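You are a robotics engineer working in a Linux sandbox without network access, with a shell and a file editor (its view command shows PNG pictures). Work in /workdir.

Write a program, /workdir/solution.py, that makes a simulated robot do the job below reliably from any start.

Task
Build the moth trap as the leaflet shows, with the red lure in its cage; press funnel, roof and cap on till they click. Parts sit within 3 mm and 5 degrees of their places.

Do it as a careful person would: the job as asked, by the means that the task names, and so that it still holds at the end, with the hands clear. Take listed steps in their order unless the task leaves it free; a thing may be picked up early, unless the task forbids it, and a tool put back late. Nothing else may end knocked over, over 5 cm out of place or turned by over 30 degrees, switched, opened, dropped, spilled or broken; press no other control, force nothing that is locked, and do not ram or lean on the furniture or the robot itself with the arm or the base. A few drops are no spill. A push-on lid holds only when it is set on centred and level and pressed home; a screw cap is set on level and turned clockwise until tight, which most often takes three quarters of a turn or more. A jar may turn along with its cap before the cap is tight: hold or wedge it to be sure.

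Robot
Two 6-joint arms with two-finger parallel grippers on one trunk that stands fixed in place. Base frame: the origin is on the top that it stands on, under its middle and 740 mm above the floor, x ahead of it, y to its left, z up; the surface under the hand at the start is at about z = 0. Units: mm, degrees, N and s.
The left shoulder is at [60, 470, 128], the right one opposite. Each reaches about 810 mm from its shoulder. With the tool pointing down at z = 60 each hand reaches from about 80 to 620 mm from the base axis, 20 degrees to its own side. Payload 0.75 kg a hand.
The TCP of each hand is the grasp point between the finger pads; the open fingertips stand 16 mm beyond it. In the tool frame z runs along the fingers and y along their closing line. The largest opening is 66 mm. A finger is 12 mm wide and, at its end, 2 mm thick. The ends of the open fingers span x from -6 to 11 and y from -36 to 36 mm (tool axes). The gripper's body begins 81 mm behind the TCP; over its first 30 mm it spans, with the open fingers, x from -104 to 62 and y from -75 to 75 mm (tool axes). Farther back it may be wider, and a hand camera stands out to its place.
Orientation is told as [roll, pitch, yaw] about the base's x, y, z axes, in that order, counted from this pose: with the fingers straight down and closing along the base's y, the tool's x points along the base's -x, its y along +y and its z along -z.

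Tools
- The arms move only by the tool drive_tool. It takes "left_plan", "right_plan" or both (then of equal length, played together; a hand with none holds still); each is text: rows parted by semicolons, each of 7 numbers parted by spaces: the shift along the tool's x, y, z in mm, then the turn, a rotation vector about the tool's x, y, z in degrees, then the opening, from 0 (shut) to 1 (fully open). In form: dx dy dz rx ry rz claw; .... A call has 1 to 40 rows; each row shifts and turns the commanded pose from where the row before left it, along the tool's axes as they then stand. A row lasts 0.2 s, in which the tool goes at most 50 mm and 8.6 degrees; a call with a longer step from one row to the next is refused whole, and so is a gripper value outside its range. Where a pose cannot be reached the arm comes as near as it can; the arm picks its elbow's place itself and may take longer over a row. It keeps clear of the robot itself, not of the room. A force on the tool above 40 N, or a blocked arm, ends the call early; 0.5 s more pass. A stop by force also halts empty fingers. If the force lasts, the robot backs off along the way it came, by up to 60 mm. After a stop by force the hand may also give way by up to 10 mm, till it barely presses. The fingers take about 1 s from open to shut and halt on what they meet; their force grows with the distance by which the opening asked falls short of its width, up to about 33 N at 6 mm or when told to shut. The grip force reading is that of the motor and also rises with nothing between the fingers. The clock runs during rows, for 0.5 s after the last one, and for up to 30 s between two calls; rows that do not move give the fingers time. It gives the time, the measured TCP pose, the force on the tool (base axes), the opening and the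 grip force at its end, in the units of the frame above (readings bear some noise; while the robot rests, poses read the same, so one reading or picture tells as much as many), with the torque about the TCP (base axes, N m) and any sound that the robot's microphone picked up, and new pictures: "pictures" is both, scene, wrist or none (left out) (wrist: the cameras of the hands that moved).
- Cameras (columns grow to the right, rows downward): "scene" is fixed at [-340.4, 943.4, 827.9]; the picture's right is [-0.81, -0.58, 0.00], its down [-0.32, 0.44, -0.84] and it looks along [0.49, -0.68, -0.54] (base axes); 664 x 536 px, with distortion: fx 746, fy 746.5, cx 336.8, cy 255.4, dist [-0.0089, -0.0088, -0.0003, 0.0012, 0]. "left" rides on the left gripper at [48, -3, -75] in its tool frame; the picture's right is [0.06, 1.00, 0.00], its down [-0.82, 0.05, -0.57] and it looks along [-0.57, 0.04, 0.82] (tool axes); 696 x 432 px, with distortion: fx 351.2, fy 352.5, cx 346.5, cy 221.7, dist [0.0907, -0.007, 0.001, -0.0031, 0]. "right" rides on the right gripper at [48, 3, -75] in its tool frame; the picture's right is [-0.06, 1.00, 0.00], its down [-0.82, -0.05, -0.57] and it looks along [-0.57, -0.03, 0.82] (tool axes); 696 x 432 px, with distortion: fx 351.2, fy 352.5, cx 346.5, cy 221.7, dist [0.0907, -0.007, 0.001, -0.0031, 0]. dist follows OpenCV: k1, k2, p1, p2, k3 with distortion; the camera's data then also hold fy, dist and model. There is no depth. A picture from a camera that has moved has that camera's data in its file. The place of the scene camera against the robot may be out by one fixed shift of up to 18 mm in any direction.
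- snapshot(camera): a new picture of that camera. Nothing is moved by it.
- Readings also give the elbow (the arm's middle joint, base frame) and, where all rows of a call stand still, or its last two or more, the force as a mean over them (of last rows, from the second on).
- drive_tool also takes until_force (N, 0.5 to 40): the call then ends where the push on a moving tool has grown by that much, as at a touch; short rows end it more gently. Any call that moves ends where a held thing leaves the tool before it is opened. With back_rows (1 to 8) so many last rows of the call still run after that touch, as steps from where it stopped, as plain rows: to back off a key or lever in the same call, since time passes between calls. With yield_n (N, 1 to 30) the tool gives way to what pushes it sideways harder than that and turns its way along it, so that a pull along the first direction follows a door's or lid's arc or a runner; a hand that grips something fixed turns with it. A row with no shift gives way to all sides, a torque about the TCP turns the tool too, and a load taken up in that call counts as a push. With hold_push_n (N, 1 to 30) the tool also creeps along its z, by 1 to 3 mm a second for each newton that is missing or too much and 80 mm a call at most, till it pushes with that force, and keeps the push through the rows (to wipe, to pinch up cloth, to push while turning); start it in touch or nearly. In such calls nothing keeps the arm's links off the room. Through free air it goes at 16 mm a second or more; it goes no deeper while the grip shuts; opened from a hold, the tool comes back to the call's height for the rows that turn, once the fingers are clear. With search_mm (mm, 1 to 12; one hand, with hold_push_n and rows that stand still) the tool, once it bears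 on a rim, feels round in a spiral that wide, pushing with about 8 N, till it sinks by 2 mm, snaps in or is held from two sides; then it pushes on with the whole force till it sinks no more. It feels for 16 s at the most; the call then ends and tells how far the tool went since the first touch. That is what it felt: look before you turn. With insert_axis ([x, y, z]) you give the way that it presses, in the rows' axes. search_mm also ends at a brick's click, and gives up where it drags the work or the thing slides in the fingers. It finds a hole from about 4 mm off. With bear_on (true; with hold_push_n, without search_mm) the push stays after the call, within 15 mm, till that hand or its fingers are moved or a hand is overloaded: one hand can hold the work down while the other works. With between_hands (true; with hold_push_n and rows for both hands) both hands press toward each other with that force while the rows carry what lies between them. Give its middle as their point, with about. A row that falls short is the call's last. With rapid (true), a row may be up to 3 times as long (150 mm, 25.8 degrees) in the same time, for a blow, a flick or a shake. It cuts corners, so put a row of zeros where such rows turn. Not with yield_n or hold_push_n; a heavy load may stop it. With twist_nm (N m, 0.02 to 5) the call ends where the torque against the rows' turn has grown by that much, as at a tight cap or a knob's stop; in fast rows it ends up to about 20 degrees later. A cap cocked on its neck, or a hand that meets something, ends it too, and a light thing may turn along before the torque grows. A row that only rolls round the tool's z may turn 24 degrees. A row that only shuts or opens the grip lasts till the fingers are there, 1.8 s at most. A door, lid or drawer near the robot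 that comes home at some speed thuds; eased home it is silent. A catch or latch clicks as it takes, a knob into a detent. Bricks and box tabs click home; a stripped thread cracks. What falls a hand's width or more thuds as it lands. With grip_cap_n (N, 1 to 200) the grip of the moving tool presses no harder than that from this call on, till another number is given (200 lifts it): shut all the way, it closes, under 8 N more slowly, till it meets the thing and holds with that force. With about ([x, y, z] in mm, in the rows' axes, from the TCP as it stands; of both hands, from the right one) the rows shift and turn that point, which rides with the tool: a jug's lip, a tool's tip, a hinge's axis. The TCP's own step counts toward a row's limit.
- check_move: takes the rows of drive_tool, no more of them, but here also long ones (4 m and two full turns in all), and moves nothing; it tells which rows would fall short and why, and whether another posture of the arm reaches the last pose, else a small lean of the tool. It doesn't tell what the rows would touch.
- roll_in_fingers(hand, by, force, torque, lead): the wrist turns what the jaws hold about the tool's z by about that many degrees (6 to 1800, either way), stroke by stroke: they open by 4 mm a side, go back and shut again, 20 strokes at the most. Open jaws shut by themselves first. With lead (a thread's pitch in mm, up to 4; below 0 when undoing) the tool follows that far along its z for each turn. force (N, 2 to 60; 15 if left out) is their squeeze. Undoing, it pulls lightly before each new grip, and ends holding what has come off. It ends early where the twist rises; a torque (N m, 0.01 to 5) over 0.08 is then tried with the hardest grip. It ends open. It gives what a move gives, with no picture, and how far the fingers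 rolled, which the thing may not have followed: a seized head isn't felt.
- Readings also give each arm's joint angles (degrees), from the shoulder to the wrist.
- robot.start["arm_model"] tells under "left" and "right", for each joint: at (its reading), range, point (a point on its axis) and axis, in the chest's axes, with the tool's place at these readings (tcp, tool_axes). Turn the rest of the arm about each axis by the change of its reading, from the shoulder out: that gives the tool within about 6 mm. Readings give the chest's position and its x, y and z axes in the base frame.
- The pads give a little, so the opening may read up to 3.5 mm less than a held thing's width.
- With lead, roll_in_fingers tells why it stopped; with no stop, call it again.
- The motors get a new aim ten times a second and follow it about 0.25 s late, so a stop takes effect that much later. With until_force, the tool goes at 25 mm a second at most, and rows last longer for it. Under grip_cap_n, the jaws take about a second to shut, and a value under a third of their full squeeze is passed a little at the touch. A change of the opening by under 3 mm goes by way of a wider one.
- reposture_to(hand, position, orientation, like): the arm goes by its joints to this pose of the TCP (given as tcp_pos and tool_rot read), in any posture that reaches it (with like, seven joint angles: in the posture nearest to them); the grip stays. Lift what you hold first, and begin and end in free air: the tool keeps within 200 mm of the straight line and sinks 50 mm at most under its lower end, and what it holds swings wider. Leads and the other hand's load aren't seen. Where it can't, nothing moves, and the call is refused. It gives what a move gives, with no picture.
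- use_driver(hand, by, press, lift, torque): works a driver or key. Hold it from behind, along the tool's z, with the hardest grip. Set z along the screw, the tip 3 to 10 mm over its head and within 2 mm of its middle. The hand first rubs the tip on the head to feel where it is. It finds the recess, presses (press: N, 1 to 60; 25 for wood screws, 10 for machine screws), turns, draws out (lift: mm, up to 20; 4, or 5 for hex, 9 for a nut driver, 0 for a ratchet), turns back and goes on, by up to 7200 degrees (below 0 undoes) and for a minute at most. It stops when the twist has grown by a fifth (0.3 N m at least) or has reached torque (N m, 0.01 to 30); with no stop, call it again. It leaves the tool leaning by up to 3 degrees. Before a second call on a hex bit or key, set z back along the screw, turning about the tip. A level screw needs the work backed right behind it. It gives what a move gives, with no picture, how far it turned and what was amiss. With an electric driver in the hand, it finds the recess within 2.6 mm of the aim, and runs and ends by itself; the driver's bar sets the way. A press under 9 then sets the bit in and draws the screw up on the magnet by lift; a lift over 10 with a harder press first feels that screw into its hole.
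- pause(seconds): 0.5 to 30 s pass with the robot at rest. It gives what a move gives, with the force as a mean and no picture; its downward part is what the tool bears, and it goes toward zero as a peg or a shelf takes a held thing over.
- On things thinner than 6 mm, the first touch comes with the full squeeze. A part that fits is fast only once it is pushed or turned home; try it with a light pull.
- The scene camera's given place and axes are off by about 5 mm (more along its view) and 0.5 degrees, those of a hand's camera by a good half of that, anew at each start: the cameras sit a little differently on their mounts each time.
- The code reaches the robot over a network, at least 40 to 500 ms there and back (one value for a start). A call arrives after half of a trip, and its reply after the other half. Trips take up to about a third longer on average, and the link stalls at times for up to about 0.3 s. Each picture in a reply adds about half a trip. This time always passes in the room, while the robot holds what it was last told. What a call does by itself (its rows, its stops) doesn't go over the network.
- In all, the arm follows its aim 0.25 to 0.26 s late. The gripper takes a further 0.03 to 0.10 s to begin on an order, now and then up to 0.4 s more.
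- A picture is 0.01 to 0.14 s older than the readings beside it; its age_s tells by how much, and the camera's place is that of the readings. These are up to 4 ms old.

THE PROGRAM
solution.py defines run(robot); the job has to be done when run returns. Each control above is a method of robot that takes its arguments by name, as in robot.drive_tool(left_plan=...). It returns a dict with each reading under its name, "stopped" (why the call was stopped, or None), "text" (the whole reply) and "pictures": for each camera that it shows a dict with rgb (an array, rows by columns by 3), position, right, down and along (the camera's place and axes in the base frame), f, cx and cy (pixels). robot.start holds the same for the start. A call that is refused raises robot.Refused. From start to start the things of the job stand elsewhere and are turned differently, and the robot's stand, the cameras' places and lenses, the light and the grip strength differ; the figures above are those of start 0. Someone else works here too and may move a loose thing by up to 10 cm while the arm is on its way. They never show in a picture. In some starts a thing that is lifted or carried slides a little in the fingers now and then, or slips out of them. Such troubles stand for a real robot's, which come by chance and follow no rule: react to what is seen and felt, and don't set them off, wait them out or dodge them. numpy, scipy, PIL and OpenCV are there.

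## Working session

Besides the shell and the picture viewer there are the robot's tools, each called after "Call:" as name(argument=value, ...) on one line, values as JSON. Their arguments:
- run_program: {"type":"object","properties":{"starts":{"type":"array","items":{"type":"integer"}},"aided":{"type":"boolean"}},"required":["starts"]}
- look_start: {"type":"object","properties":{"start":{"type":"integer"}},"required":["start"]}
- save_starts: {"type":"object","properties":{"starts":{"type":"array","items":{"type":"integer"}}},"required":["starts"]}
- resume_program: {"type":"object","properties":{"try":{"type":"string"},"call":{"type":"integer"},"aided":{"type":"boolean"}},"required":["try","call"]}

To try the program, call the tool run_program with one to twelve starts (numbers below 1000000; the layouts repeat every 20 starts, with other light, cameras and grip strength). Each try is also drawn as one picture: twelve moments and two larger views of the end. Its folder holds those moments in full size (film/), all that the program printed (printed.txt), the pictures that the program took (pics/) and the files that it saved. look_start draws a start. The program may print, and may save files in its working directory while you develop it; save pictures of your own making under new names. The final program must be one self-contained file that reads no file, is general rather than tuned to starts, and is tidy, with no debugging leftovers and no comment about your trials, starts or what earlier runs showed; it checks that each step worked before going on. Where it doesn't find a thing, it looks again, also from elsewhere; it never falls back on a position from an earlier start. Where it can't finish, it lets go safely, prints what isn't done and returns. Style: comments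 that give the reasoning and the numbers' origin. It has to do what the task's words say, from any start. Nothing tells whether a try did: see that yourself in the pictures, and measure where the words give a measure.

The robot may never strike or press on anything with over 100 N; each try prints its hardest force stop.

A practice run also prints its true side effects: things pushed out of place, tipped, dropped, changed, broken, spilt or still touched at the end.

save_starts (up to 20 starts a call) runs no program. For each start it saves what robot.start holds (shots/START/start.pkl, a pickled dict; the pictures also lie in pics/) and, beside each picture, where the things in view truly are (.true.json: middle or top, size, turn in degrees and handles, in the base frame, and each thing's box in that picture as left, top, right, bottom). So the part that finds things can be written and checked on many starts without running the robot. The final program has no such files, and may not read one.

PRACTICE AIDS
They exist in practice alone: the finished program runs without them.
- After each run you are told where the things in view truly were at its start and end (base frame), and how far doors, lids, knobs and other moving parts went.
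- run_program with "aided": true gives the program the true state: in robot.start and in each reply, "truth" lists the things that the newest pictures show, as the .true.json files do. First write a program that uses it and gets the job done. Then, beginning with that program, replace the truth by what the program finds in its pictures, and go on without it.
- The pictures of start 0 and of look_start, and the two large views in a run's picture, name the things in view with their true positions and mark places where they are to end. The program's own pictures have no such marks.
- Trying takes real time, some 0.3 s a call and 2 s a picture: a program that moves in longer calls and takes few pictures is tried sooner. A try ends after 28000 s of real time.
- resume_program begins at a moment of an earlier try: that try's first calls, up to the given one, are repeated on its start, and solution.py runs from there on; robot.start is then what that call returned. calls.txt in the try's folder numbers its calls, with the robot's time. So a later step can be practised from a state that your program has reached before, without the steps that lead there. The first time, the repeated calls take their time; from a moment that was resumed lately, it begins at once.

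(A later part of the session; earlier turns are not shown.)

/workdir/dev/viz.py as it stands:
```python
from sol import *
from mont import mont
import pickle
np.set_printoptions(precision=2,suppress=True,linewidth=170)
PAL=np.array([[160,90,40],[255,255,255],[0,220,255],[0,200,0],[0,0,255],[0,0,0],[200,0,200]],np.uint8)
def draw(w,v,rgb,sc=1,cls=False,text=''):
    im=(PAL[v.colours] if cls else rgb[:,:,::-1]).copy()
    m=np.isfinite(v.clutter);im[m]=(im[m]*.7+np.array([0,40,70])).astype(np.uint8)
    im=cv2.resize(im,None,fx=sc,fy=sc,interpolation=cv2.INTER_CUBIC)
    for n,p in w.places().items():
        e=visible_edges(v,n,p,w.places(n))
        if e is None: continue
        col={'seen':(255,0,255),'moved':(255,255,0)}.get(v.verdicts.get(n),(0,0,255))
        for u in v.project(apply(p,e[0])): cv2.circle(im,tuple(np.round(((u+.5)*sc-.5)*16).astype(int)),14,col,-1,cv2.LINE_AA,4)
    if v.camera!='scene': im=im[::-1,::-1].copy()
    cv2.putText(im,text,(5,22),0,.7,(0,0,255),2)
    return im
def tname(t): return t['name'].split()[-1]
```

```bash
cd /workdir; cat dev/src/d_arm.py dev/src/e_plan.py
```

```text
# ----------------------------------------------------------------------------
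# Moving an arm
# ----------------------------------------------------------------------------

PLAY, STIFFNESS = 7.0, 1.4      # of the tool, up and down: mm, and N for each mm


class Trouble(Exception):
    """A step that did not work."""


def other_side(side):
    return SIDES[1 - SIDES.index(side)]


def radial(side, point):
    return bearing(point - SHOULDER[side])


class Room:
    """What an arm must keep clear of: table, leaflet, mast, the other arm and the parts."""

    def __init__(self, world, side, places=None, alone=False):
        self.side, self.leaflet = side, world.leaflet
        self.places = places if places is not None else {
            name: place for name, place in world.places().items() if world.chain(name)[-1] != side}
        other = other_side(side)
        self.balls = np.vstack([MAST, *ARM_FEET.values()])
        self.other = np.zeros((0, 4)) if alone else arm_balls(
            other, world.joints[other], world.place(other), world.gap[other])

    def distance(self, balls, floor=0.0):
        """The least distance of the balls from anything, with the table counted at the height floor."""
        points = balls[:, :3]
        away = (cdist(points, self.balls[:, :3]) - self.balls[:, 3]).min(1)
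        away = np.minimum(away, points[:, 2] - floor)
        if self.leaflet is not None:
            away = np.minimum(away, leaflet_distance(apply(inv(self.leaflet), points)) - LEAFLET_DOUBT)
        return min([(away - balls[:, 3]).min()] + [SHAPES[name].distance(moved(inv(place), balls))
                                                   for name, place in self.places.items()])

    def in_sight(self, eye, target, spare):
        """Whether nothing stands between the two, up to spare mm from the target."""
        balls = rod(eye, target + spare * (eye - target) / norm(eye - target), 5)
        return self.distance(balls) > 0 and (cdist(balls[:, :3], self.other[:, :3]) > self.other[:, 3]).all()

    def clearance(self, tool, gap, load=None, floor=0.0):
        """The least distance of arm, hand and load (balls, tool frame) from anything."""
        joints = inverse(self.side, tool)
        if joints is None or not within_range(joints):
            return -np.inf
        balls = arm_balls(self.side, joints, tool, gap)
        if load is not None:
            balls = np.vstack([balls, moved(tool, load)])
        # The upper arm starts in its own foot, so it is checked against the other arm only.
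        free = np.linalg.norm(balls[:, :3] - SHOULDER[self.side], axis=1) > 125
        between_arms = cdist(balls[:, :3], self.other[:, :3]) - self.other[:, 3] - balls[:, 3:]
        return min(self.distance(balls[free], floor), between_arms.min(initial=np.inf))


def within_range(joints):
    """With 4 degrees to spare for the joints' errors; the elbow must stay bent, the wrist too."""
    return bool((joints > JOINT_RANGE[0] + 4).all() and (joints < JOINT_RANGE[1] - 4).all()
                and joints[2] > 33 and joints[4] > 12)


def line(start, end, stride=20.0):
    """Poses along the straight way, without the start."""
    step = between(start, end)
    count = int(max(norm(step[:3]), 4 * norm(step[3:])) / stride) + 1
    return [nudged(start, step * (i + 1) / count) for i in range(count)]


def swing(side, start, end):
    """Poses along the way on which all joints turn evenly, without the start."""
    first, last = inverse(side, start), inverse(side, end)
    count = int(max(abs(last - first) * [2.5, 2.5, 1.5, 1, 1, 1]) / 6) + 1
    return [forward(side, joints)[2] for joints in np.linspace(first, last, count + 1)[1:]]


def overhead(side, tool, height, pull):
    """The pose lifted to a height and drawn toward the shoulder by pull, or as far as it must be."""
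    inward = -outward(radial(side, tool[:3, 3]))
    for extra in range(0, 200, 20):
        lifted = nudged(tool, np.r_[(pull + extra) * inward + max(height - tool[2, 3], 0) * UP, 0, 0, 0])
        joints = inverse(side, lifted)
        if joints is not None and within_range(joints):
            return lifted
    return None


class Arm:
    def __init__(self, robot, world, side):
        self.robot, self.world, self.side = robot, world, side
        self.claw, self.reply, self.heard = 1.0, {}, ""
        self.least_gap = 0.0        # below this the fingers have lost what they held
        self.ahead = 0.0            # how far the aim has run ahead of the tool on the way down

    @property
    def tool(self):
        return self.world.place(self.side)

    @property
    def gap(self):
        return self.world.gap[self.side]

    @property
    def held(self):
        return next((name for name, parent in self.world.parent.items() if parent == self.side), None)

    def load(self):
        """What the hand carries, as points in the tool frame."""
        points = [apply(inv(self.tool) @ self.world.place(name), SHAPES[name].hull)
                  for name in self.world.stack(self.side)]
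        return np.pad(np.vstack(points), [(0, 0), (0, 1)]) if points else None

    def play(self, steps, **options):
        """Runs rows of six numbers, with the grip as it is set. Returns why they stopped, if they did."""
        for first in range(0, len(steps), 40):
            plan = "; ".join(" ".join(f"{v:.3f}" for v in [*step, self.claw])
                             for step in steps[first:first + 40])
            self.reply = self.robot.drive_tool(**{self.side + "_plan": plan}, **options)
            self.world.note(self.reply)
            self.heard += self.reply.get("heard") or ""
            if self.held and self.gap < self.least_gap:
                raise Trouble(f"the {self.held} slipped out of the fingers")
            if self.reply["stopped"]:
                return self.reply["stopped"]
        return None

    def steps(self, path, stride=30.0):
        """Rows through true poses. They start from the reading, so the arm's lag carries over."""
        steps, at = [], self.world.read[self.side]
        for tool in path:
            for aim in line(at, self.world.reading_for(self.side, tool), stride):
                step = inv(at) @ aim
                steps.append(np.r_[step[:3, 3], rotvec(step[:3, :3])])
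                at = aim
        return steps

    def move(self, *path, stride=30.0):
        stopped = self.play(self.steps(path, stride) + [np.zeros(6)])
        if stopped:
            raise Trouble(f"the {self.side} arm was stopped: {stopped}")

    def set_claw(self, opening):
        self.claw = opening / OPENING
        self.play([np.zeros(6)] * 3)

    @property
    def push(self):
        """How hard the tool is pushed up, friction included."""
        return self.reply[self.side + "_ft_force"][2]

    def sink(self, goal, by):
        """One small step down that also takes out most of the error across and in the turn.

        The joints stick within about 2.5 mm either way. On a way down that never turns back they
        keep to one side of that band, and such steps hold the tool within about 0.5 mm of its line.
        """
        step = 0.7 * between(self.tool, goal)
        step[2] = -by
        self.move(nudged(self.tool, step), stride=6)

    def descend(self, goal, height, tolerance=1.0, limit=4.0):
        """Comes down to a height over goal(), in line with it, or till a click.

        Tells whether the way was free: something is in it once the aim has run ahead of the tool
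        by more than the joints' play and a push of limit newtons account for.
        """
        waited = 0
        while "snap" not in self.heard:
            error = between(self.tool, goal())
            left, before = -error[2] - height, self.tool[2, 3]
            off = max(norm(error[:2]), norm(error[3:]))
            if left < 0.7 and (off < tolerance or waited == 4):
                break
            if self.ahead > PLAY + limit / STIFFNESS:
                return False
            waited += left < 0.7
            by = 0 if left < 0.7 else np.clip(left / 3, 1.2, 6) / (2 if off > tolerance + left / 6 else 1)
            self.sink(goal(), by)
            self.ahead = max(self.ahead + by - (before - self.tool[2, 3]), 0)
        return True

    def rise(self, height):
        """Straight up; with no height it only takes the push off."""
        self.move(raised(self.tool, height + max(self.ahead - PLAY / 2, 0)), stride=15)
        self.ahead = 0.0

    def route(self, goal):
        """A clear way to the goal: straight if that is free, else over the top; or None."""
        room, load, start = Room(self.world, self.side), self.load(), self.tool
        gap = max(self.gap, self.claw * OPENING)
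        ends = [(end[:3, 3], room.clearance(end, gap, load)) for end in (start, goal)]
        best, best_score = None, -8
        for height, pull in ((0, 0), (120, 0), (200, 0), (280, 0), (280, 80), (360, 0), (360, 80),
                             (440, 0), (440, 150)):
            first, last = (overhead(self.side, end, height, pull) for end in (start, goal))
            if first is None or last is None:
                continue
            path = line(start, first) + swing(self.side, first, last) + line(last, goal)
            score = np.inf
            for tool in path:
                # 25 mm covers the arm's lag and cut corners; near the ends less has to do.
                wanted = min(25, *[0.8 * max(free, 0) + 0.1 * norm(tool[:3, 3] - at) for at, free in ends
                                   if free > -np.inf])
                score = min(score, room.clearance(tool, gap, load) - wanted)
                if score <= best_score:
                    break
            else:
                best, best_score = path, score
                if score >= 0:
                    break
        return best

    def travel(self, goal):
        path = self.route(goal)
        if path is None:
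            raise Trouble(f"the {self.side} arm finds no clear way")
        self.move(*path)
        self.ahead = 0.0

    def look(self):
        picture = self.robot.snapshot(camera=self.side)["pictures"][self.side]
        return self.world.see(self.side, picture).verdicts

    def looking_at(self, target, distance, heading, slope):
        """The tool pose whose camera sees the target below the fingertips, so far away and down."""
        # The camera's picture is free of the fingers from 3 to 27 degrees off the tool's axis.
        tool = tool_pose([0, 0, 0], heading, 90 - slope - 19)
        sight = rot(heading * UP) @ rot(slope * Y_AXIS) @ X_AXIS
        eye = (tool @ self.world.given_mount[self.side])[:3, 3]
        return pose(target - distance * sight - eye, tool[:3, :3])

    def viewpoints(self, target, spare, distances, slopes_down, turns):
        """Free poses with a clear view of the target: for each turn off the arm's line, the best."""
        room = Room(self.world, self.side)
        for turn in turns:
            for slope, distance in grid(slopes_down, distances):
                tool = self.looking_at(target, distance, radial(self.side, target) + turn, slope)
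                eye = (tool @ self.world.given_mount[self.side])[:3, 3]
                if room.clearance(tool, OPENING) > 22 and room.in_sight(eye, target, spare):
                    yield tool
                    break

    def look_from(self, tool):
        """The verdicts on a picture from there; none if there is no way."""
        path = self.route(tool)
        if path is None:
            return {}
        self.move(*path)
        return self.look()


# ----------------------------------------------------------------------------
# How the parts are held and where they go
# ----------------------------------------------------------------------------

# Where the fingertips go: distance from the part's axis and height; and the width between them.
# The pot is taken by its rim, the funnel by a post, the roof by its boss, the cage by its collar.
Hold = namedtuple("Hold", "radius height width")
HOLDS = {"pot": Hold(63, 90, 4.4), "funnel": Hold(POST_CIRCLE, 50, 12), "roof": Hold(0, 24, 42),
         "cage": Hold(0, 34, 31), "lure": Hold(0, 11, 13), "cap": Hold(0, 10, 42)}

# In the leaflet's order: what a part sits on and how high; how far above that it first meets it;
# and how far above that it is let go, as the fingers can't follow. Parts that click go all the way.
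Seat = namedtuple("Seat", "base height entry release")
SEATS = {"funnel": Seat("pot", 97, 8, 0), "roof": Seat("funnel", 78, 10, 0),
         "cage": Seat("roof", 0, 40, 11), "lure": Seat("cage", 2, 51, 45), "cap": Seat("roof", 32, 21, 0)}
HOVER = 30.0        # the height over a part or its entry from which the hand comes straight down

Grasp = namedtuple("Grasp", "cost side tool opening")


def awkwardness(side, tool):
    """Zero for a hand that leans away from its shoulder by 20 degrees, which suits both the table
    and the top of the trap; it grows with a turned wrist and a stretched elbow."""
    joints = inverse(side, tool)
    if joints is None or not within_range(joints):
        return np.inf
    easy = tool_pose(tool[:3, 3], radial(side, tool[:3, 3]), 20)
    turn = rotvec(easy[:3, :3].T @ tool[:3, :3])
    return norm(turn * [1 / 15, 1 / 12, 1 / 40]) + max(50 - joints[2], 0) / 10


def tightness(clearance, least, ample):
    return np.inf if clearance < least else 4 * max(ample - clearance, 0) / (ample - least)


def grips(name, place):
    """Tool poses that hold the part."""
    hold = HOLDS[name]
    for turn, lean in grid(np.arange(0, 360, 15), np.arange(-10, 51, 10)):
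        tool = tool_pose([0, 0, 0], turn, lean)
        # Rim and posts are pinched from inside and outside, so that the pads bear the overhang.
        for angle in (turn + 90, turn - 90) if hold.radius else (0,):
            if name == "funnel":
                if abs(wrap(angle - 45, 90)) > 30:
                    continue
                angle -= wrap(angle - 45, 90)
            tips = hold.radius * outward(angle) + hold.height * UP
            yield place @ pose(tips - tool[:3, :3] @ TIP, tool[:3, :3])


def best_grasp(world, name, places, afterward, sides=SIDES):
    """The best way to take a part, or None; afterward(side, tool) is the cost of what follows."""
    options = sorted(((awkwardness(side, tool), side, tool) for tool in grips(name, places[name])
                      for side in sides), key=lambda option: option[0])
    rest = {other: place for other, place in places.items() if other != name}
    rooms = {side: Room(world, side, rest, alone=True) for side in sides}
    best, later = Grasp(14, None, None, 0), {}
    for cost, side, tool in options:
        if cost > best.cost:
            break
        # Grasps that differ only by a turn about the part's axis lead on alike, but for the roof.
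        held = inv(tool) @ places[name]
        kind = (side, *np.round(held[:3, 2:].ravel(), 1), round(held[1, 0], 2) * (name == "roof"))
        for opening in sorted({OPENING, min(HOLDS[name].width + 18, OPENING)}, reverse=True):
            total = cost + (opening < OPENING) + later.get(kind, 0)
            free = np.inf
            for height in (0, HOVER, 2 * HOVER):
                if total + tightness(free, 3, 18) < best.cost:
                    # The table's height is known best: 3 mm over it do as well as 18 from the rest.
                    free = min(free, rooms[side].clearance(raised(tool, height), opening, floor=-15))
            total += tightness(free, 3, 18)
            if total < best.cost and SHAPES[name].distance(moved(inv(held), hand_balls(opening))) > 0.5:
                if kind not in later:
                    later[kind] = afterward(side, tool)
                    total += later[kind]
                if total < best.cost:
                    best = Grasp(total, side, tool, opening)
    return best if best.side else None


def best_turn_at(room, name, goal, held, heights, step=15):
    """Cost and turn about the goal's axis with which the hand best brings a part there.

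    held is the part's pose in the tool frame; the hand must be free at all the given heights.
    """
    options = []
    for turn in range(0, 360, step):
        tools = [raised(goal @ pose(turn=rot(turn * UP)), height) @ inv(held) for height in heights]
        options.append((max(awkwardness(room.side, tool) for tool in (tools[0], tools[-1])), turn, tools))
    best = np.inf, None
    for cost, turn, tools in sorted(options, key=lambda option: option[0]):
        if cost >= best[0]:
            break
        opening = min(HOLDS[name].width + 14, OPENING)
        free = [room.clearance(tool, opening) for tool in tools]
        cost += tightness(free[0], 0.5, 3) + tightness(free[-1], 5, 15)
        if cost < best[0]:
            best = cost, turn
    return best


def seating(world, side, name, places, held):
    """Cost and turn for putting a held part in its seat. The roof fits in four turns only."""
    seat = SEATS[name]
    room = Room(world, side, {other: place for other, place in places.items() if other != name}, alone=True)
    return best_turn_at(room, name, places[seat.base] @ pose(seat.height * UP), held,
                        (seat.release, seat.entry + HOVER), 90 if name == "roof" else 15)


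def plan_fitting(world, name, places):
    """The best grasp with which a part can go straight into its seat, or None."""
    return best_grasp(world, name, places, lambda side, tool: seating(
        world, side, name, places, inv(tool) @ places[name])[0])


def cost_of_rest(world, names, places):
    """Of fitting these parts one after the other, with the trap growing where it stands."""
    places, total = dict(places), 0
    for name in names:
        grasp = plan_fitting(world, name, places)
        if grasp is None:
            return np.inf
        total += grasp.cost
        places[name] = places[SEATS[name].base] @ pose(SEATS[name].height * UP)
    return total


def elbow_room(world, spot, radius, places):
    """How far a disc on the table stands from the other things."""
    room = Room(world, SIDES[0], {}, alone=True)
    fixed = room.distance(np.array([[*spot, 0, radius]]), floor=-np.inf)
    return min([fixed] + [norm(apply(place, SHAPES[name].middle)[:2] - spot) - radius - SHAPES[name].radius
                          for name, place in places.items()])
```

```bash
cd /workdir; cat dev/src/f_job.py
```

```text
# ----------------------------------------------------------------------------
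# The job
# ----------------------------------------------------------------------------

def mirrored(side, position, heading, lean):
    """A tool pose that is given for the left arm, for either."""
    return tool_pose(np.multiply(position, [1, -SENSE[side], 1]), -SENSE[side] * heading, lean)


def upright_at(spot, like):
    return pose([spot[0], spot[1], 0], rot(bearing(like[:3, 0]) * UP))


MEASURED = ("seen", "moved")


class Job:
    def __init__(self, robot):
        self.robot, self.world = robot, World(robot.start)
        self.arms = {side: Arm(robot, self.world, side) for side in SIDES}
        self.last_known = {}

    # ---- looking ----

    def park(self, *arms):
        """High up on the arm's own side, with its camera on the middle of the table."""
        for arm in arms or self.arms.values():
            rest = mirrored(arm.side, [190, 330, 340], -55, 20)
            if not arm.held and norm(between(arm.tool, rest)) > 25:
                arm.claw = 1.0
                arm.travel(rest)

    def overview(self):
        return self.world.see("scene", self.robot.snapshot(camera="scene")["pictures"]["scene"])

    def survey(self):
        """Looks the table over from above the leaflet's height, which also calibrates the arms."""
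        views = [self.world.see(camera, self.robot.start["pictures"][camera]) for camera in ("scene", *SIDES)]
        for arm in self.arms.values():
            arm.move(overhead(arm.side, arm.tool, 340, 60))
        for side in reversed(SIDES):
            for position, heading, lean in (([300, 200, 340], -50, 15), ([170, 200, 340], -110, 0),
                                            ([200, 200, 340], 10, 25), ([190, 330, 340], -55, 20)):
                self.arms[side].travel(mirrored(side, position, heading, lean))
                views.append(self.world.see(side, self.robot.snapshot(camera=side)["pictures"][side]))
        views.append(self.overview())
        self.world.leaflet = find_leaflet(views[3:], self.world.places())
        for name in SHAPES:
            self.find(name)

    def known(self, name):
        return name in self.world.parent and self.world.chain(name)[-1] not in self.world.lost

    def nearest_free_arms(self, spot):
        return sorted((arm for arm in self.arms.values() if not arm.held),
                      key=lambda arm: norm(spot - SHOULDER[arm.side]))

    def find(self, name):
        """Unless the part's place is known, looks for it: first where it was, then everywhere."""
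        if self.known(name):
            return
        near = self.world.place(name)[:3, 3] if name in self.world.parent else self.last_known.get(name, 250 * X_AXIS)
        self.park()
        self.overview()
        spots = sorted(grid([60, 260, 460], [-330, -110, 110, 330], [0]), key=lambda spot: norm(spot - near))
        for turns, slopes_down in (([0, 30, -30], [70, 55]), ([-50, 50, 0], [50, 80])):
            for spot in [near * [1, 1, 0], *spots]:
                if self.known(name):
                    return
                arm = self.nearest_free_arms(spot)[0]
                self.park(self.arms[other_side(arm.side)])
                for tool in islice(arm.viewpoints(spot, 120, [380, 440, 320], slopes_down, turns), 1):
                    arm.look_from(tool)
        if not self.known(name):
            raise Trouble(f"the {name} is nowhere to be seen")

    def inspect(self, name):
        """Looks at a part from near by till it is seen to stand still."""
        for turn in (0, 35, -35, 70, -70):
            self.find(name)
            target = apply(self.world.place(name), SHAPES[name].middle)
            for arm in self.nearest_free_arms(target):
                tool = next(arm.viewpoints(target, SHAPES[name].radius + SHAPES[name].height / 2,
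                                           [240, 300, 360], [60, 75, 45], [turn]), None)
                if tool is not None:
                    verdict = arm.look_from(tool).get(name)
                    if verdict == "seen" or verdict == "moved" and arm.look().get(name) == "seen":
                        return
                    break
        raise Trouble(f"there is no good view of the {name}")

    # ---- taking and putting down ----

    def take(self, name, plan):
        """Grips a part as plan() advises and lifts it. Returns the arm, or None if there is no plan."""
        world = self.world
        for attempt in range(6):
            self.find(name)
            if attempt:
                self.inspect(name)
            grasp = plan()
            if grasp is None:
                return None
            arm = self.arms[grasp.side]
            self.park(self.arms[other_side(grasp.side)])
            if self.reach_for(arm, name, grasp):
                arm.set_claw(0)
                # The pads give by up to 3.5 mm; the pot's rim is only 4 mm thick.
                width = HOLDS[name].width
                if max(width - 5, 1.5) < arm.gap < width + 4:
                    root = world.chain(name)[-1]
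                    world.put(root, arm.side, inv(arm.tool) @ world.place(root), spread_of(1.5, 3, 3))
                    arm.least_gap = max(width - 6, 1.5)
                    arm.rise(HOVER)
                    arm.look()
                    return arm
                print(f"The fingers missed the {name}.")
                arm.set_claw(grasp.opening)
            arm.rise(max(grasp.tool[2, 3] + 2 * HOVER - arm.tool[2, 3], 0))
            arm.claw = 1.0
        raise Trouble(f"the {name} could not be gripped")

    def reach_for(self, arm, name, grasp):
        """Brings the open fingers round a part, looking on the way whether it is still there."""
        hold = inv(self.world.place(name)) @ grasp.tool

        def goal():
            return self.world.place(name) @ hold

        arm.claw, arm.heard = 1.0, ""
        arm.travel(raised(goal(), 2 * HOVER))
        self.world.loosen(self.world.chain(name)[-1], spread_of(1.5, 1, 1))
        if arm.look().get(name) != "seen" or norm(between(goal(), grasp.tool)) > 10:
            return False
        arm.claw = grasp.opening / OPENING
        for height in (HOVER, 0):
            if not arm.descend(goal, height, tolerance=1 + height / 15):
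                return False
            verdict = arm.look().get(name)
            if verdict in ("moved", "gone") or height and verdict is None:
                return False
        return arm.descend(goal, 0, tolerance=1.5)

    def let_go(self, arm, name, parent, relative, spread):
        """Opens the fingers by 7 mm a side and draws the hand up."""
        held, opening = arm.held, min(HOLDS[name].width + 14, OPENING)
        arm.rise(0)
        self.world.put(held, parent, relative, spread)
        arm.set_claw(opening)
        arm.rise(2 * HOVER)
        arm.set_claw(OPENING)

    def put_down(self, arm, name, spot):
        """Stands what the hand holds by this part on the table."""
        world, root = self.world, arm.held
        self.measure_held(arm, name)
        stand = upright_at(spot, world.place(root))
        room = Room(world, arm.side, alone=True)
        turn = best_turn_at(room, name, stand, world.relative(root), (0, HOVER))[1]
        if turn is None:
            raise Trouble(f"the {name} can't be put down there")
        stand = stand @ pose(turn=rot(turn * UP))

        def goal():
            return stand @ inv(world.relative(root))

        arm.heard = ""
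        arm.travel(raised(goal(), HOVER))
        world.loosen(root, spread_of(1.5, 2, 2))
        arm.look()
        arm.descend(goal, -6, tolerance=3, limit=2)     # till the table stops it
        place = world.place(root)
        self.let_go(arm, name, None, upright_at(place[:3, 3], place), spread_of(4, 1, 4) * ON_TABLE)
        arm.look()

    def measure_held(self, arm, name):
        """How the part hangs in the fingers, seen by the other hand if this one can't tell."""
        if arm.look().get(name) in MEASURED:
            return
        other, target = self.arms[other_side(arm.side)], apply(self.world.place(name), SHAPES[name].middle)
        for tool in islice(other.viewpoints(target, SHAPES[name].radius + 40, [280, 340, 420, 520],
                                            [35, 50], [0, 30, -30]), 2):
            if other.look_from(tool).get(name) in MEASURED:
                break
        self.park(other)

    def free_spots(self, name, places, favourite):
        """Spots on the table with room for the part, the roomiest and nearest to favourite first."""
        radius = SHAPES["roof" if name == "pot" else name].radius
        rated = []
        for spot in grid(np.arange(120, 461, 20), np.arange(-260, 261, 20)):
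            room = elbow_room(self.world, spot, radius, places)
            if room > 12:
                rated.append((norm((spot - favourite) * [0.5, 1]) - 2 * min(room, 70), spot))
        spots = []
        for _, spot in sorted(rated, key=lambda item: item[0]):
            if all(norm(spot - other) > 45 for other in spots):
                spots.append(spot)
        return spots

    def shift(self, name, spot):
        """Carries a part, with all that it is joined to, to a spot. Tells whether there was a way."""
        world, root = self.world, self.world.chain(name)[-1]

        def plan():
            places = world.places()
            rest = {other: place for other, place in places.items() if other not in world.stack(root)}
            return best_grasp(world, name, places, lambda side, tool: best_turn_at(
                Room(world, side, rest, alone=True), name, upright_at(spot, places[root]),
                inv(tool) @ places[root], (0, HOVER))[0])

        arm = self.take(name, plan)
        if arm:
            self.put_down(arm, name, spot)
        return arm is not None

    def choose_site(self, names):
        """Moves the trap to where both arms get at it and at the loose parts, if that is worth it."""
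        world = self.world
        places = world.places()
        loose = {name: places[name] for name in names}
        best, best_cost = None, cost_of_rest(world, names, places) - 4
        for spot in self.free_spots("pot", loose, [270, 0])[:4]:
            if best_cost < 2:
                break
            shift = pose([*(spot - places["pot"][:2, 3]), 0])
            cost = cost_of_rest(world, names, {**{name: shift @ place for name, place in places.items()}, **loose})
            if cost < best_cost:
                best, best_cost = spot, cost
        handle = [name for name in ("pot", "funnel", "roof") if name not in names][-1]
        return best is not None and self.shift(handle, best)

    # ---- fitting ----

    def sight(self, arm, name, fresh):
        """Looks with both hands till it is sure where the held part is against its seat."""
        world, seat, other = self.world, SEATS[name], self.arms[other_side(arm.side)]
        world.loosen(name, spread_of(1.5, 2, 2))
        world.loosen("pot", spread_of(2, 1, 2))
        arm.look()
        if not fresh:
            other.look()
        target = apply(world.place(seat.base), (seat.height + seat.entry + 10) * UP)
        views = other.viewpoints(target, 90, [230, 270, 320, 400], [33, 22, 45], [35, -35, 0, 60, -60, 18, -18])
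        for count, tool in enumerate(islice(views, 4)):
            if "pot" in world.lost or world.doubt(name, seat.base) < 0.6 and (count or not fresh):
                break
            other.look_from(tool)
        print("   doubt", round(world.doubt(name, seat.base), 2), between(ORIGIN, world.relative(name)))  # DEV
        return "pot" not in world.lost and world.doubt(name, seat.base) < 1.5

    def line_up(self, arm, name):
        """Holds the part just over its entry. Returns the seat, on its base, and the hand's goal."""
        world, seat = self.world, SEATS[name]
        for _ in range(5):
            self.find("pot")
            turn = seating(world, arm.side, name, world.places(), world.relative(name))[1]
            if turn is None:
                raise Trouble(f"the {name} can't be brought to its seat as it is held")
            home = pose(seat.height * UP, rot(turn * UP))

            def goal():
                return world.place(seat.base) @ home @ inv(world.relative(name))

            self.park(self.arms[other_side(arm.side)])
            arm.travel(raised(goal(), seat.entry + HOVER))
            for fresh, height in ((True, seat.entry + 7), (False, seat.entry + 3)):
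                before = goal()
                if not (self.sight(arm, name, fresh) and norm(between(before, goal())) < (15 if fresh else 4)
                        and arm.descend(goal, height, tolerance=0.7)):
                    break
            else:
                return home, goal
            arm.rise(max(goal()[2, 3] + seat.entry + HOVER - arm.tool[2, 3], 0))
        raise Trouble(f"the {name} could not be lined up with its seat")

    def insert(self, arm, name):
        """Lowers the held part into its seat, presses it till it clicks if it is to, and lets go."""
        world, seat = self.world, SEATS[name]
        for _ in range(4):
            arm.heard = ""
            home, goal = self.line_up(arm, name)
            free = arm.descend(goal, seat.release or 3, limit=4)
            height = arm.tool[2, 3] - goal()[2, 3]
            print("   down", free, round(height, 1), round(arm.ahead, 1), arm.push, arm.heard)  # DEV
            # A part that has missed its opening stands at least 8 mm too high.
            if not seat.release and height < 5.5:
                arm.descend(goal, -8, tolerance=3, limit=22)
                print("   pressed", round(arm.tool[2, 3] - goal()[2, 3], 1), round(arm.ahead, 1), arm.push, arm.heard)  # DEV
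            if "snap" in arm.heard or seat.release and (free or height < seat.entry - 5):
                self.let_go(arm, name, seat.base, home, spread_of(2, 2, 2))
                world.loosen("pot", spread_of(2, 1, 2))
                return home
            print(f"The {name} did not go in; trying again.")
            arm.rise(seat.entry + HOVER - height)
        raise Trouble(f"the {name} does not go into its seat")

    def fit(self, name):
        world = self.world
        self.find("pot")
        arm = self.take(name, lambda: plan_fitting(world, name, world.places()))
        if arm is None:
            raise Trouble(f"there is no way to take the {name}")
        home = self.insert(arm, name)
        arm.look()
        self.arms[other_side(arm.side)].look()
        print("   seated", between(home, world.relative(name)))  # DEV
        world.put(name, SEATS[name].base, home, spread_of(0.2, 0.1, 0.2))

    def recover(self):
        for arm in self.arms.values():
            if arm.held and arm.gap < arm.least_gap:
                self.last_known[arm.held] = arm.tool[:3, 3]
                self.world.forget(arm.held)
                arm.set_claw(OPENING)
                arm.rise(HOVER)
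                arm.look()  # DEV

    def build(self):
        self.survey()
        self.choose_site(list(SEATS))
        for name in SEATS:
            for _ in range(4):
                try:
                    print("STEP", name)  # DEV
                    self.fit(name)
                    break
                except Trouble as trouble:
                    print("Trouble:", trouble)
                    self.recover()
            else:
                break
        self.park()


def run(robot):
    Job(robot).build()
```

```bash
cd /workdir; ls runs; cat runs/011_start1/log.txt | cut -c1-220; cat runs/011_start1/printed.txt | tail -30
```

```text
002_start1
003_start0
004_start4
005_start24
005_start4
006_start24
007_start0
008_start0
009_start0
010_start0
011_start1
011_start2
  #0 c0 t0 scene pot:m(28,-17,-1) funnel:m(22,-4,-0) cap:m(24,-6,-0) lure:m(24,-5,-0)
  #1 c0 t0 left pot:s(4,0,-0) funnel:s(1,6,-0) cap:s(1,5,-0) lure:s(1,6,-0)
  #2 c0 t0 right pot:s(0,-1,-0) cap:s(-1,2,-0) roof:m(-4,-1,0)
  #3 c4 t11 right pot:s(1,-0,-0) roof:s(-3,-0,0) cap:s(-1,2,-0) cage:m(-2,3,-1)
  #4 c6 t15 right pot:s(0,-1,-0) funnel:s(-1,3,-0) roof:s(-4,-2,0) cage:s(-3,1,-1)
  #5 c8 t22 right pot:s(1,0,-0) roof:s(-3,-1,0)
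  #6 c10 t27 right pot:s(0,0,-0) roof:s(-3,-0,0) cap:s(-1,3,-0) lure:s(-1,4,-0)
  #7 c12 t31 left pot:s(-1,-0,-0) roof:s(-4,-1,-0) cap:s(-3,2,-0)
  #8 c14 t35 left roof:s(-4,-1,-0) cap:s(-3,1,-0) cage:s(-4,0,-1)
  #9 c16 t42 left pot:s(-2,0,-0) funnel:s(-4,2,-0) cap:s(-3,2,-0)
  #10 c18 t47 left pot:s(-2,0,-0) funnel:s(-4,2,-0) roof:s(-4,-1,-0) cap:s(-3,2,-0) cage:s(-5,0,-1) lure:s(-3,2,-0)
  #11 c19 t47 scene pot:s(-2,1,-0) funnel:s(-5,2,-0) roof:s(-4,-1,-0) cap:s(-4,2,-0) cage:s(-5,0,-1) lure:s(-4,2,-0)
  #12 c21 t67 right cap:s(-4,2,-0)
  #13 c24 t72 right pot:m(-2,1,-0) cap:s(-4,2,-0)
  #14 c25 t72 right pot:s(-2,1,-0) cap:s(-4,1,-0)
  #15 c28 t89 left pot:s(-3,1,-0)
  #16 c34 t96 left pot:s(-3,0,-0)
  #17 c40 t105 left pot:s(-3,0,-0)
  #18 c42 t109 left pot:s(-3,1,-0)
  #19 c51 t120 left pot:s(-3,0,-0)
  #20 c57 t129 left pot:s(-3,0,-0)
  #21 c59 t133 left pot:s(-3,1,-0)
  #22 c66 t141 left pot:s(-3,0,-0)
  #23 c81 t161 left pot:s(-3,0,-0)
  #24 c83 t164 left pot:s(-4,1,-0)
  #25 c90 t173 left pot:s(-3,0,-0)
  #26 c102 t188 left pot:s(-3,0,-0)
  #27 c104 t192 left pot:s(-3,0,-0)
  #28 c111 t200 left pot:s(-3,0,-0)
  leaflet [623.2 415.    0. ] -91.0
  end: 29 pictures, 158 s real, 28 s cpu
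Traceback (most recent call last):
  File "solution.py", line 1671, in run
    try: _run(robot)
         ~~~~^^^^^^^
  File "solution.py", line 1662, in run
    Job(robot).build()
    ~~~~~~~~~~~~~~~~^^
  File "solution.py", line 1646, in build
    self.choose_site(list(SEATS))
    ~~~~~~~~~~~~~~~~^^^^^^^^^^^^^
  File "solution.py", line 1556, in choose_site
    return best is not None and self.shift(handle, best)
                                ~~~~~~~~~~^^^^^^^^^^^^^^
  File "solution.py", line 1537, in shift
    arm = self.take(name, plan)
  File "solution.py", line 1446, in take
    raise Trouble(f"the {name} could not be gripped")
<run_path>.Trouble: the pot could not be gripped
```

```bash
cd /workdir; cat runs/011_start2/log.txt | cut -c1-200 | sed -n 12,200p
```

```text
  #11 c19 t47 scene pot:s(-2,2,-0) funnel:s(-4,2,-0) cap:s(-3,1,-0) cage:s(-2,2,-1) lure:s(-2,2,-0)
  #12 c21 t71 left pot:s(-3,2,-0) cage:s(-2,2,-1)
  #13 c32 t83 left pot:s(-3,2,-0)
  #14 c43 t95 left pot:s(-3,2,-0)
  #15 c46 t99 left
  #16 c47 t99 left pot:s(-6,6,4)
  #17 c49 t106 left lure:s(-2,2,-0)
  #18 c61 t122 left pot:s(-3,1,-0) roof:s(-2,1,-0) lure:s(-2,3,-0)
STEP funnel
  #19 c63 t130 left funnel:s(-4,3,-0)
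  #20 c74 t142 left funnel:s(-4,3,-0)
  #21 c87 t156 left funnel:s(-4,3,-0)
  #22 c90 t160 left funnel:s(-4,3,1)
  #23 c92 t169 left funnel:s(-3,2,1) cage:s(-2,2,-1)
  #24 c94 t174 right pot:s(-3,1,-0) funnel:s(-3,2,0) cap:s(-3,2,-0) lure:s(-2,3,-0)
  #25 c97 t185 right pot:s(-3,1,-0) funnel:s(-3,2,1) cage:s(-2,2,-1)
   doubt 0.4 [  33.5  -55.4   56.6  -41.1 -155.5    7.4]
  #26 c102 t190 left funnel:s(-3,2,0) cage:s(-2,2,-1)
  #27 c103 t190 right pot:s(-3,1,-0) funnel:s(-3,2,0) cage:s(-2,2,-1)
   doubt 0.59 [  33.4  -55.3   56.6  -41.4 -155.4    7.4]
  #28 c116 t212 left funnel:s(-3,2,1) cage:s(-2,2,-1)
  #29 c118 t217 right pot:s(-3,1,-0) funnel:s(-2,2,0) cap:s(-3,2,-0) lure:s(-2,3,-0)
  #30 c121 t228 right pot:s(-3,1,-0) funnel:s(-2,2,1) cage:s(-2,2,-1)
   doubt 0.39 [  33.3  -55.3   56.8  -41.3 -155.6    7.5]
  #31 c142 t251 left funnel:s(-3,3,2) cage:s(-2,2,-1)
  #32 c143 t251 right pot:s(-3,2,-0) funnel:s(-3,2,2) cage:s(-2,2,-1)
  #33 c146 t263 right pot:s(-3,1,-1) funnel:s(-2,2,1) cap:s(-3,3,-0) lure:s(-3,3,-0)
   doubt 0.39 [  31.4  -55.6   58.9  -43.5 -156.5    7.3]
   down True 3.0 6.4 0.2 
  ! c155 t274 None snap left [217.8, -7.9, 165.1] 11.0
   pressed 1.1 11.7 6.9 snap
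  #34 c160 t280 left funnel:s(-2,2,1) roof:s(-2,1,-0) cage:s(-2,2,-1)
  #35 c161 t280 right pot:s(-3,2,-1) funnel:s(-2,2,1) cap:s(-3,3,-0) lure:s(-2,3,-0)
   seated [ 0.2 -0.1  1.  -0.   0.1 -0.2]
STEP roof
  #36 c164 t293 right funnel:s(-2,2,-0) roof:s(-2,1,-0) lure:s(-2,3,-0)
  #37 c174 t304 right roof:s(-2,1,-0) lure:s(-2,3,-0)
  #38 c185 t317 right roof:s(-2,1,-0) lure:s(-2,3,-0)
! c187 t322 stopped in row 4 (right hand): the held thing left the tool; the commanded pose is now the measured one None right [195.4, -176.4, 60.4] 0.0
Trouble: the roof slipped out of the fingers
  #39 c190 t326 right funnel:s(-2,2,-0) lure:s(-2,3,-0) roof:m(-2,1,-0)
STEP roof
  #40 c192 t329 right funnel:s(-2,2,0) roof:s(-2,1,-0) lure:s(-2,3,-0)
  #41 c199 t339 right funnel:s(-2,2,0) roof:s(-2,1,-0) cage:s(-2,2,-1) lure:s(-2,3,-0)
  #42 c201 t343 right funnel:s(-2,2,0) roof:s(-2,1,-0) lure:s(-2,3,-0)
  #43 c211 t354 right roof:s(-2,1,-0) lure:s(-2,3,-0)
  #44 c221 t366 right roof:s(-2,1,-0) lure:s(-2,3,-0)
  #45 c225 t371 right roof:s(-4,-2,-1) lure:s(-2,3,-0)
  #46 c227 t379 right roof:s(-5,-0,0)
  #47 c230 t390 left funnel:s(-2,2,0) roof:m(-2,2,-0) cage:s(-2,2,-1)
  #48 c233 t401 left funnel:s(-2,3,0) roof:s(-3,2,0)
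   doubt 0.45 [   9.9    0.6   38.3   -0.3 -160.4    0.4]
  #49 c252 t425 right roof:s(-3,2,1)
  #50 c255 t437 left funnel:s(-2,2,0) roof:s(-3,2,-0) cage:s(-2,2,-1) lure:t(-2,3,-0)
  #51 c258 t448 left funnel:m(-3,2,0) roof:s(-2,2,-0)
  #52 c260 t455 left funnel:s(-2,2,0) roof:s(-2,2,0) cage:s(-2,2,-1)
   doubt 0.49 [  10.     0.3   38.    -0.4 -160.3    0.3]
  #53 c266 t461 right roof:s(-3,2,0) cage:s(-2,2,-1)
  #54 c267 t461 left roof:s(-3,2,0) cage:s(-2,2,-1)
  #55 c269 t469 left funnel:s(-2,2,0) roof:s(-3,2,0)
  #56 c271 t478 left roof:s(-2,2,0)
  #57 c273 t485 left funnel:s(-2,2,0) roof:s(-2,2,-0) cage:s(-2,2,-1)
   doubt 0.44 [  10.     0.2   37.9   -0.3 -160.3    0.3]
   down True 2.5 2.1 2.8 
  ! c288 t503 None snap right [160.9, -7.8, 212.6] 40.8
   pressed 1.3 4.4 5.2 snap
  #58 c293 t510 right roof:s(-3,2,1) cage:s(-2,2,-1)
  #59 c294 t510 left funnel:s(-2,2,0) roof:s(-2,2,1) cage:s(-2,2,-1)
   seated [-0.3  0.4  0.2 -0.2 -0.1  0.6]
STEP cage
  #60 c297 t521 right cage:s(-2,2,-1)
  #61 c306 t531 right cage:s(-1,3,-1)
  #62 c318 t544 right cage:s(-1,3,-1)
  #63 c321 t548 right cage:s(-2,3,-0)
  #64 c323 t554 right roof:s(-2,2,0) cage:s(-3,2,1)
  #65 c326 t566 left roof:s(-2,2,0) cage:s(-2,2,2)
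   doubt 0.33 [  13.8    0.1   47.7   52.2 -152.5  -10. ]
  #66 c336 t577 right roof:s(-2,2,0) cage:s(-2,2,1)
  #67 c337 t577 left roof:s(-2,2,0) cage:s(-2,2,1)
   doubt 0.29 [  13.8   -0.1   47.8   53.2 -152.1  -10.4]
   down False 39.8 10.3 2.0 
The cage did not go in; trying again.
  #68 c355 t606 right roof:s(-2,2,0) cage:s(-2,2,1)
  #69 c358 t618 left roof:s(-2,2,0) cage:s(-3,2,1)
   doubt 0.33 [  13.8    0.1   47.8   59.3 -150.2  -11.1]
  #70 c366 t627 right roof:s(-3,2,0) cage:s(-3,2,1)
  #71 c367 t627 left roof:s(-2,3,0) cage:s(-3,2,1)
   doubt 0.29 [  13.7   -0.1   47.9   59.4 -150.1  -11.2]
   down True 11.4 2.5 1.2 
  #72 c386 t650 right roof:s(-3,3,0) cage:s(-3,2,1)
  #73 c387 t650 left roof:s(-3,2,0) cage:s(-3,2,0)
   seated [-0.4 -0.1  0.4 -0.4  0.3  0. ]
STEP lure
  #74 c390 t667 left funnel:s(-2,3,0) cap:s(-3,3,-0) lure:s(-2,4,-0)
  #75 c401 t680 left funnel:s(-2,3,0) lure:s(-2,3,-0)
  #76 c414 t695 left pot:g(-2,3,-0) lure:s(-3,3,-0)
  #77 c417 t699 left lure:s(-3,3,-1)
  #78 c418 t699 scene roof:s(-2,3,0) cap:s(-3,3,-0) cage:s(-2,3,-0)
  #79 c420 t708 left roof:s(-2,2,0) cage:s(-2,2,0) lure:s(-3,3,2)
  #80 c422 t713 right roof:s(-2,3,1) cage:s(-2,3,0) lure:s(-2,2,2)
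   doubt 0.46 [   6.6   -0.4   21.  -149.2  -61.6   44.1]
  #81 c430 t726 left roof:s(-3,2,1) cage:s(-3,2,0) lure:s(-3,5,3)
  #82 c432 t732 right roof:s(-3,3,1) cage:s(-3,3,0) lure:s(-3,3,2)
   doubt 0.44 [   6.5   -0.5   20.3 -149.7  -61.3   42.3]
  #83 c440 t741 left roof:s(-3,3,1) cage:s(-3,2,0) lure:s(-3,1,1)
  #84 c441 t741 right roof:s(-3,3,1) cage:s(-3,3,0) lure:s(-3,2,1)
   doubt 0.41 [   6.9   -0.4   21.3 -148.9  -61.    44. ]
   down False 47.7 11.0 3.0 
The lure did not go in; trying again.
  #85 c459 t765 left roof:s(-3,2,1) cage:s(-3,2,0) lure:s(-3,4,3)
  #86 c461 t770 right roof:s(-3,2,1) cage:s(-3,2,0) lure:s(-2,3,2)
   doubt 0.44 [   6.8   -0.5   20.5 -149.   -59.9   40.8]
  #87 c469 t780 left roof:s(-2,2,1) cage:s(-2,2,0) lure:s(-2,1,1)
  #88 c470 t780 right roof:s(-3,2,1) cage:s(-3,2,0) lure:s(-3,2,1)
   doubt 0.4 [   6.8   -0.4   21.7 -150.3  -61.2   39.2]
   down False 46.5 10.1 7.2 
The lure did not go in; trying again.
  #89 c487 t804 left roof:s(-2,2,1) cage:s(-3,2,0) lure:s(-2,1,1)
  #90 c489 t809 right roof:s(-2,1,1) cage:s(-3,2,0) lure:s(-2,1,1)
   doubt 0.44 [   7.    -0.3   22.  -149.3  -62.1   44.4]
  #91 c511 t838 left roof:s(-2,1,1) cage:s(-3,2,0) lure:s(-3,2,2)
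  #92 c513 t843 right roof:s(-2,2,1) cage:s(-3,2,1) lure:s(-3,1,2)
   doubt 0.45 [   7.    -0.3   21.2 -149.4  -61.8   44.7]
  #93 c523 t854 left roof:s(-2,2,1) cage:s(-2,2,1) lure:s(-3,0,1)
  #94 c524 t854 right roof:s(-2,2,1) cage:s(-3,2,1) lure:s(-3,1,1)
   doubt 0.42 [   7.    -0.3   21.8 -149.5  -61.5   44.2]
   down False 46.5 10.0 2.9 
The lure did not go in; trying again.
  #95 c540 t876 left roof:s(-2,2,1) cage:s(-2,2,1) lure:s(-3,6,4)
  #96 c542 t881 right roof:s(-2,2,1) cage:s(-2,2,1) lure:m(-3,3,-0)
  #97 c544 t890 right roof:s(-2,1,1) cage:s(-3,2,1) lure:s(-2,1,1)
   doubt 0.45 [   6.9    0.1   21.6 -149.8  -60.7   47.6]
  #98 c559 t908 left roof:s(-3,2,1) cage:s(-3,2,1) lure:s(-3,1,0)
  #99 c560 t908 right roof:s(-3,2,1) cage:s(-3,2,1) lure:t(-3,1,0)
  #100 c562 t917 right roof:s(-3,2,1) cage:s(-3,2,1) lure:s(-3,1,2)
   doubt 0.44 [   6.9   -0.3   21.9 -151.2  -59.9   42.9]
  #101 c573 t934 left roof:s(-2,2,1) cage:s(-2,2,1) lure:s(-2,0,1)
  #102 c575 t940 right roof:s(-2,2,1) cage:s(-2,2,1) lure:s(-2,1,1)
   doubt 0.44 [   6.9   -0.2   22.1 -148.6  -64.6   45. ]
  #103 c594 t961 left roof:s(-2,2,1) cage:s(-2,2,1) lure:s(-2,1,-0)
  #104 c595 t961 right roof:s(-2,2,1) cage:s(-2,2,1) lure:s(-2,2,1)
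   doubt 0.39 [   7.2   -0.2   21.7 -147.6  -63.9   44.9]
   down False 47.5 10.4 3.6 
The lure did not go in; trying again.
Trouble: the lure does not go into its seat
STEP lure
Trouble: the right arm finds no clear way
STEP lure
Trouble: the right arm finds no clear way
STEP lure
Trouble: the right arm finds no clear way
  leaflet [626.4 363.4   0. ] -88.0
  end: 105 pictures, 911 s real, 103 s cpu
```

```bash
cd /workdir; export OMP_NUM_THREADS=1; cat dev/show.py dev/zoom.py dev/t12.py; ls runs/011_start2 runs/011_start2/film; sed -n 440,462p runs/011_start2/calls.txt | cut -c1-260; python3 dev/show.py 011_start2 "[83,84,85,86]" 2 1 o
```

```text
# usage: show.py run "[indices]" cols scale [mode]   mode: o overlay (default), r raw, c classes
from viz import *
import sys,glob
def load(run,i):
    d=pickle.load(open(f'{run}/w/{i:03d}.pkl','rb'));w=World.__new__(World);w.__dict__.update(pickle.loads(d['before']))
    pic=dict(d['pic']);pic['rgb']=cv2.imdecode(pic['rgb'],1)
    return w,d,pic
def rundir(r): return r if '/' in r else sorted(glob.glob(f'runs/{r}*'))[-1]
if __name__=='__main__':
    run=rundir(sys.argv[1]);ims=[];mode=sys.argv[5] if len(sys.argv)>5 else 'o'
    for i in eval(sys.argv[2]):
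        w,d,pic=load(run,i)
        if 'r' in mode:
            im=pic['rgb'][:,:,::-1];im=(im if d['camera']=='scene' else im[::-1,::-1]).copy();cv2.putText(im,str(i),(5,22),0,.7,(0,0,255),2);ims.append(im)
        if 'o' in mode or 'c' in mode:
            v=w.see(d['camera'],pic,*d['args'][0],**d['args'][1]);print(i,v.verdicts,str(getattr(v,'notes','')).replace('np.float64',''))
            if 'o' in mode: ims.append(draw(w,v,pic['rgb'],text=str(i)))
            if 'c' in mode: ims.append(draw(w,v,pic['rgb'],cls=True,text=str(i)))
    mont(ims,int(sys.argv[3]),sc=float(sys.argv[4]))
# zoom.py run "[(idx,part),..]" cols size mode(o/r/c)
from show import *
run=rundir(sys.argv[1]);ims=[];S=int(sys.argv[4]);mode=sys.argv[5]
for i,n in eval(sys.argv[2]):
    w,d,pic=load(run,i);v=w.see(d['camera'],pic,*d['args'][0],**d['args'][1])
    p=w.place(n);P=v.project(apply(p,SHAPES[n].hull));P=P[P[:,0]>-9000]
    c=(P.min(0)+P.max(0))/2;h=max(np.ptp(P,axis=0).max()*.62,30);sc=S/(2*h)
    print(i,n,v.verdicts.get(n),np.array(Match(v,n,p,w.places(n)).judge()),str([x for x in getattr(v,'notes',[]) if x[0]==n]).replace('np.float64',''))
    M=np.array([[sc,0,S/2-sc*c[0]],[0,sc,S*.4-sc*c[1]]]);sz=(S,int(S*.8))
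    for m in mode:
        im=cv2.warpAffine(PAL[v.colours] if m=='c' else (255*(pic['rgb'][:,:,::-1]/255.)**.75).astype(np.uint8),M,sz,flags=cv2.INTER_NEAREST if m=='c' else cv2.INTER_CUBIC)
        if m!='r':
            k=cv2.warpAffine(np.isfinite(v.clutter).astype(np.uint8),M,sz)>0;im[k]=(im[k]*.8+[0,25,45]).astype(np.uint8)
            for nn,pp in w.places().items():
                e=visible_edges(v,nn,pp,w.places(nn))
                if e is not None:
                    for u in v.project(apply(pp,e[0])): cv2.circle(im,tuple(np.round((M@[*u,1])*16).astype(int)),16,(255,0,255) if v.verdicts.get(nn)=='seen' else (0,0,255),-1,cv2.LINE_AA,4)
        if v.camera!='scene': im=im[::-1,::-1].copy()
        cv2.putText(im,str(i),(5,22),0,.7,(0,0,255),2);ims.append(im)
mont(ims,int(sys.argv[3]))
from show import *
run=rundir(sys.argv[1]);ims=[]
for i,n in eval(sys.argv[2]):
    w,d,pic=load(run,i);v=w.open_view(d['camera'],pic);v.verdicts={}
    p=w.place(n);o=w.places(n);m=Match(v,n,p,o)
    f=fit_edges(v,n,p,o,np.diag(spread_of(4,3,3)**2))
    print(i,n,np.array(m.judge()),None if f is None else (between(p,f[0]),round(f[3],2)),w.tone[d['camera']])
    ims+=[draw(w,v,pic['rgb'],text=str(i)),draw(w,v,pic['rgb'],cls=True)]
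mont(ims,4,sc=float(sys.argv[3]))
runs/011_start2:
calls.txt
film
film.png
log.txt
pics
printed.txt
solution.py
w

runs/011_start2/film:
00_0s.png
01_41s.png
02_76s.png
03_113s.png
04_169s.png
05_227s.png
06_326s.png
07_410s.png
08_568s.png
09_777s.png
10_862s.png
11_983s.png
440 740.8 s snapshot
441 741.8 s snapshot
442 743.8 s drive_tool
443 744.9 s drive_tool
444 746.0 s drive_tool
445 747.1 s drive_tool
446 748.2 s drive_tool
447 749.3 s drive_tool
448 750.4 s drive_tool
449 751.5 s drive_tool
450 752.6 s drive_tool
451 753.7 s drive_tool
452 754.8 s drive_tool
453 755.9 s drive_tool
454 757.0 s drive_tool
455 758.2 s drive_tool
456 759.6 s drive_tool
457 763.8 s drive_tool
458 765.3 s drive_tool
459 765.5 s snapshot
460 770.5 s drive_tool
461 770.6 s snapshot
462 773.0 s drive_tool
83 {'pot': None, 'funnel': None, 'roof': 'seen', 'cap': None, 'cage': 'seen', 'lure': 'seen'} [('roof', (0.56), (0.97), (0.01), (0.99), (1.2)), ('cage', (0.51), (0.95), (0.0), (0.94), (0.8)), ('lure', (0.72), (0.97), (0.01), (1.0), (2.3))]
84 {'pot': None, 'funnel': None, 'roof': 'seen', 'cap': None, 'cage': 'seen', 'lure': 'seen'} [('roof', (0.69), (0.98), (0.02), (0.97), (1.9)), ('cage', (0.43), (0.87), (0.0), (0.95), (1.5)), ('lure', (0.61), (1.0), (0.04), (0.68), (3.8))]
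85 {'pot': None, 'funnel': None, 'roof': 'seen', 'cap': None, 'cage': 'seen', 'lure': 'seen'} [('roof', (0.46), (0.99), (0.01), (1.0), (5.3)), ('cage', (0.71), (0.97), (0.01), (0.97), (0.5)), ('lure', (0.71), (0.96), (0.0), (0.78), (12.7))]
86 {'pot': None, 'funnel': None, 'roof': 'seen', 'cap': None, 'cage': 'seen', 'lure': 'seen'} [('roof', (0.71), (0.98), (0.02), (0.93), (5.4)), ('cage', (0.49), (0.92), (0.0), (0.88), (2.4)), ('lure', (0.58), (0.95), (0.03), (1.0), (11.8))]
```

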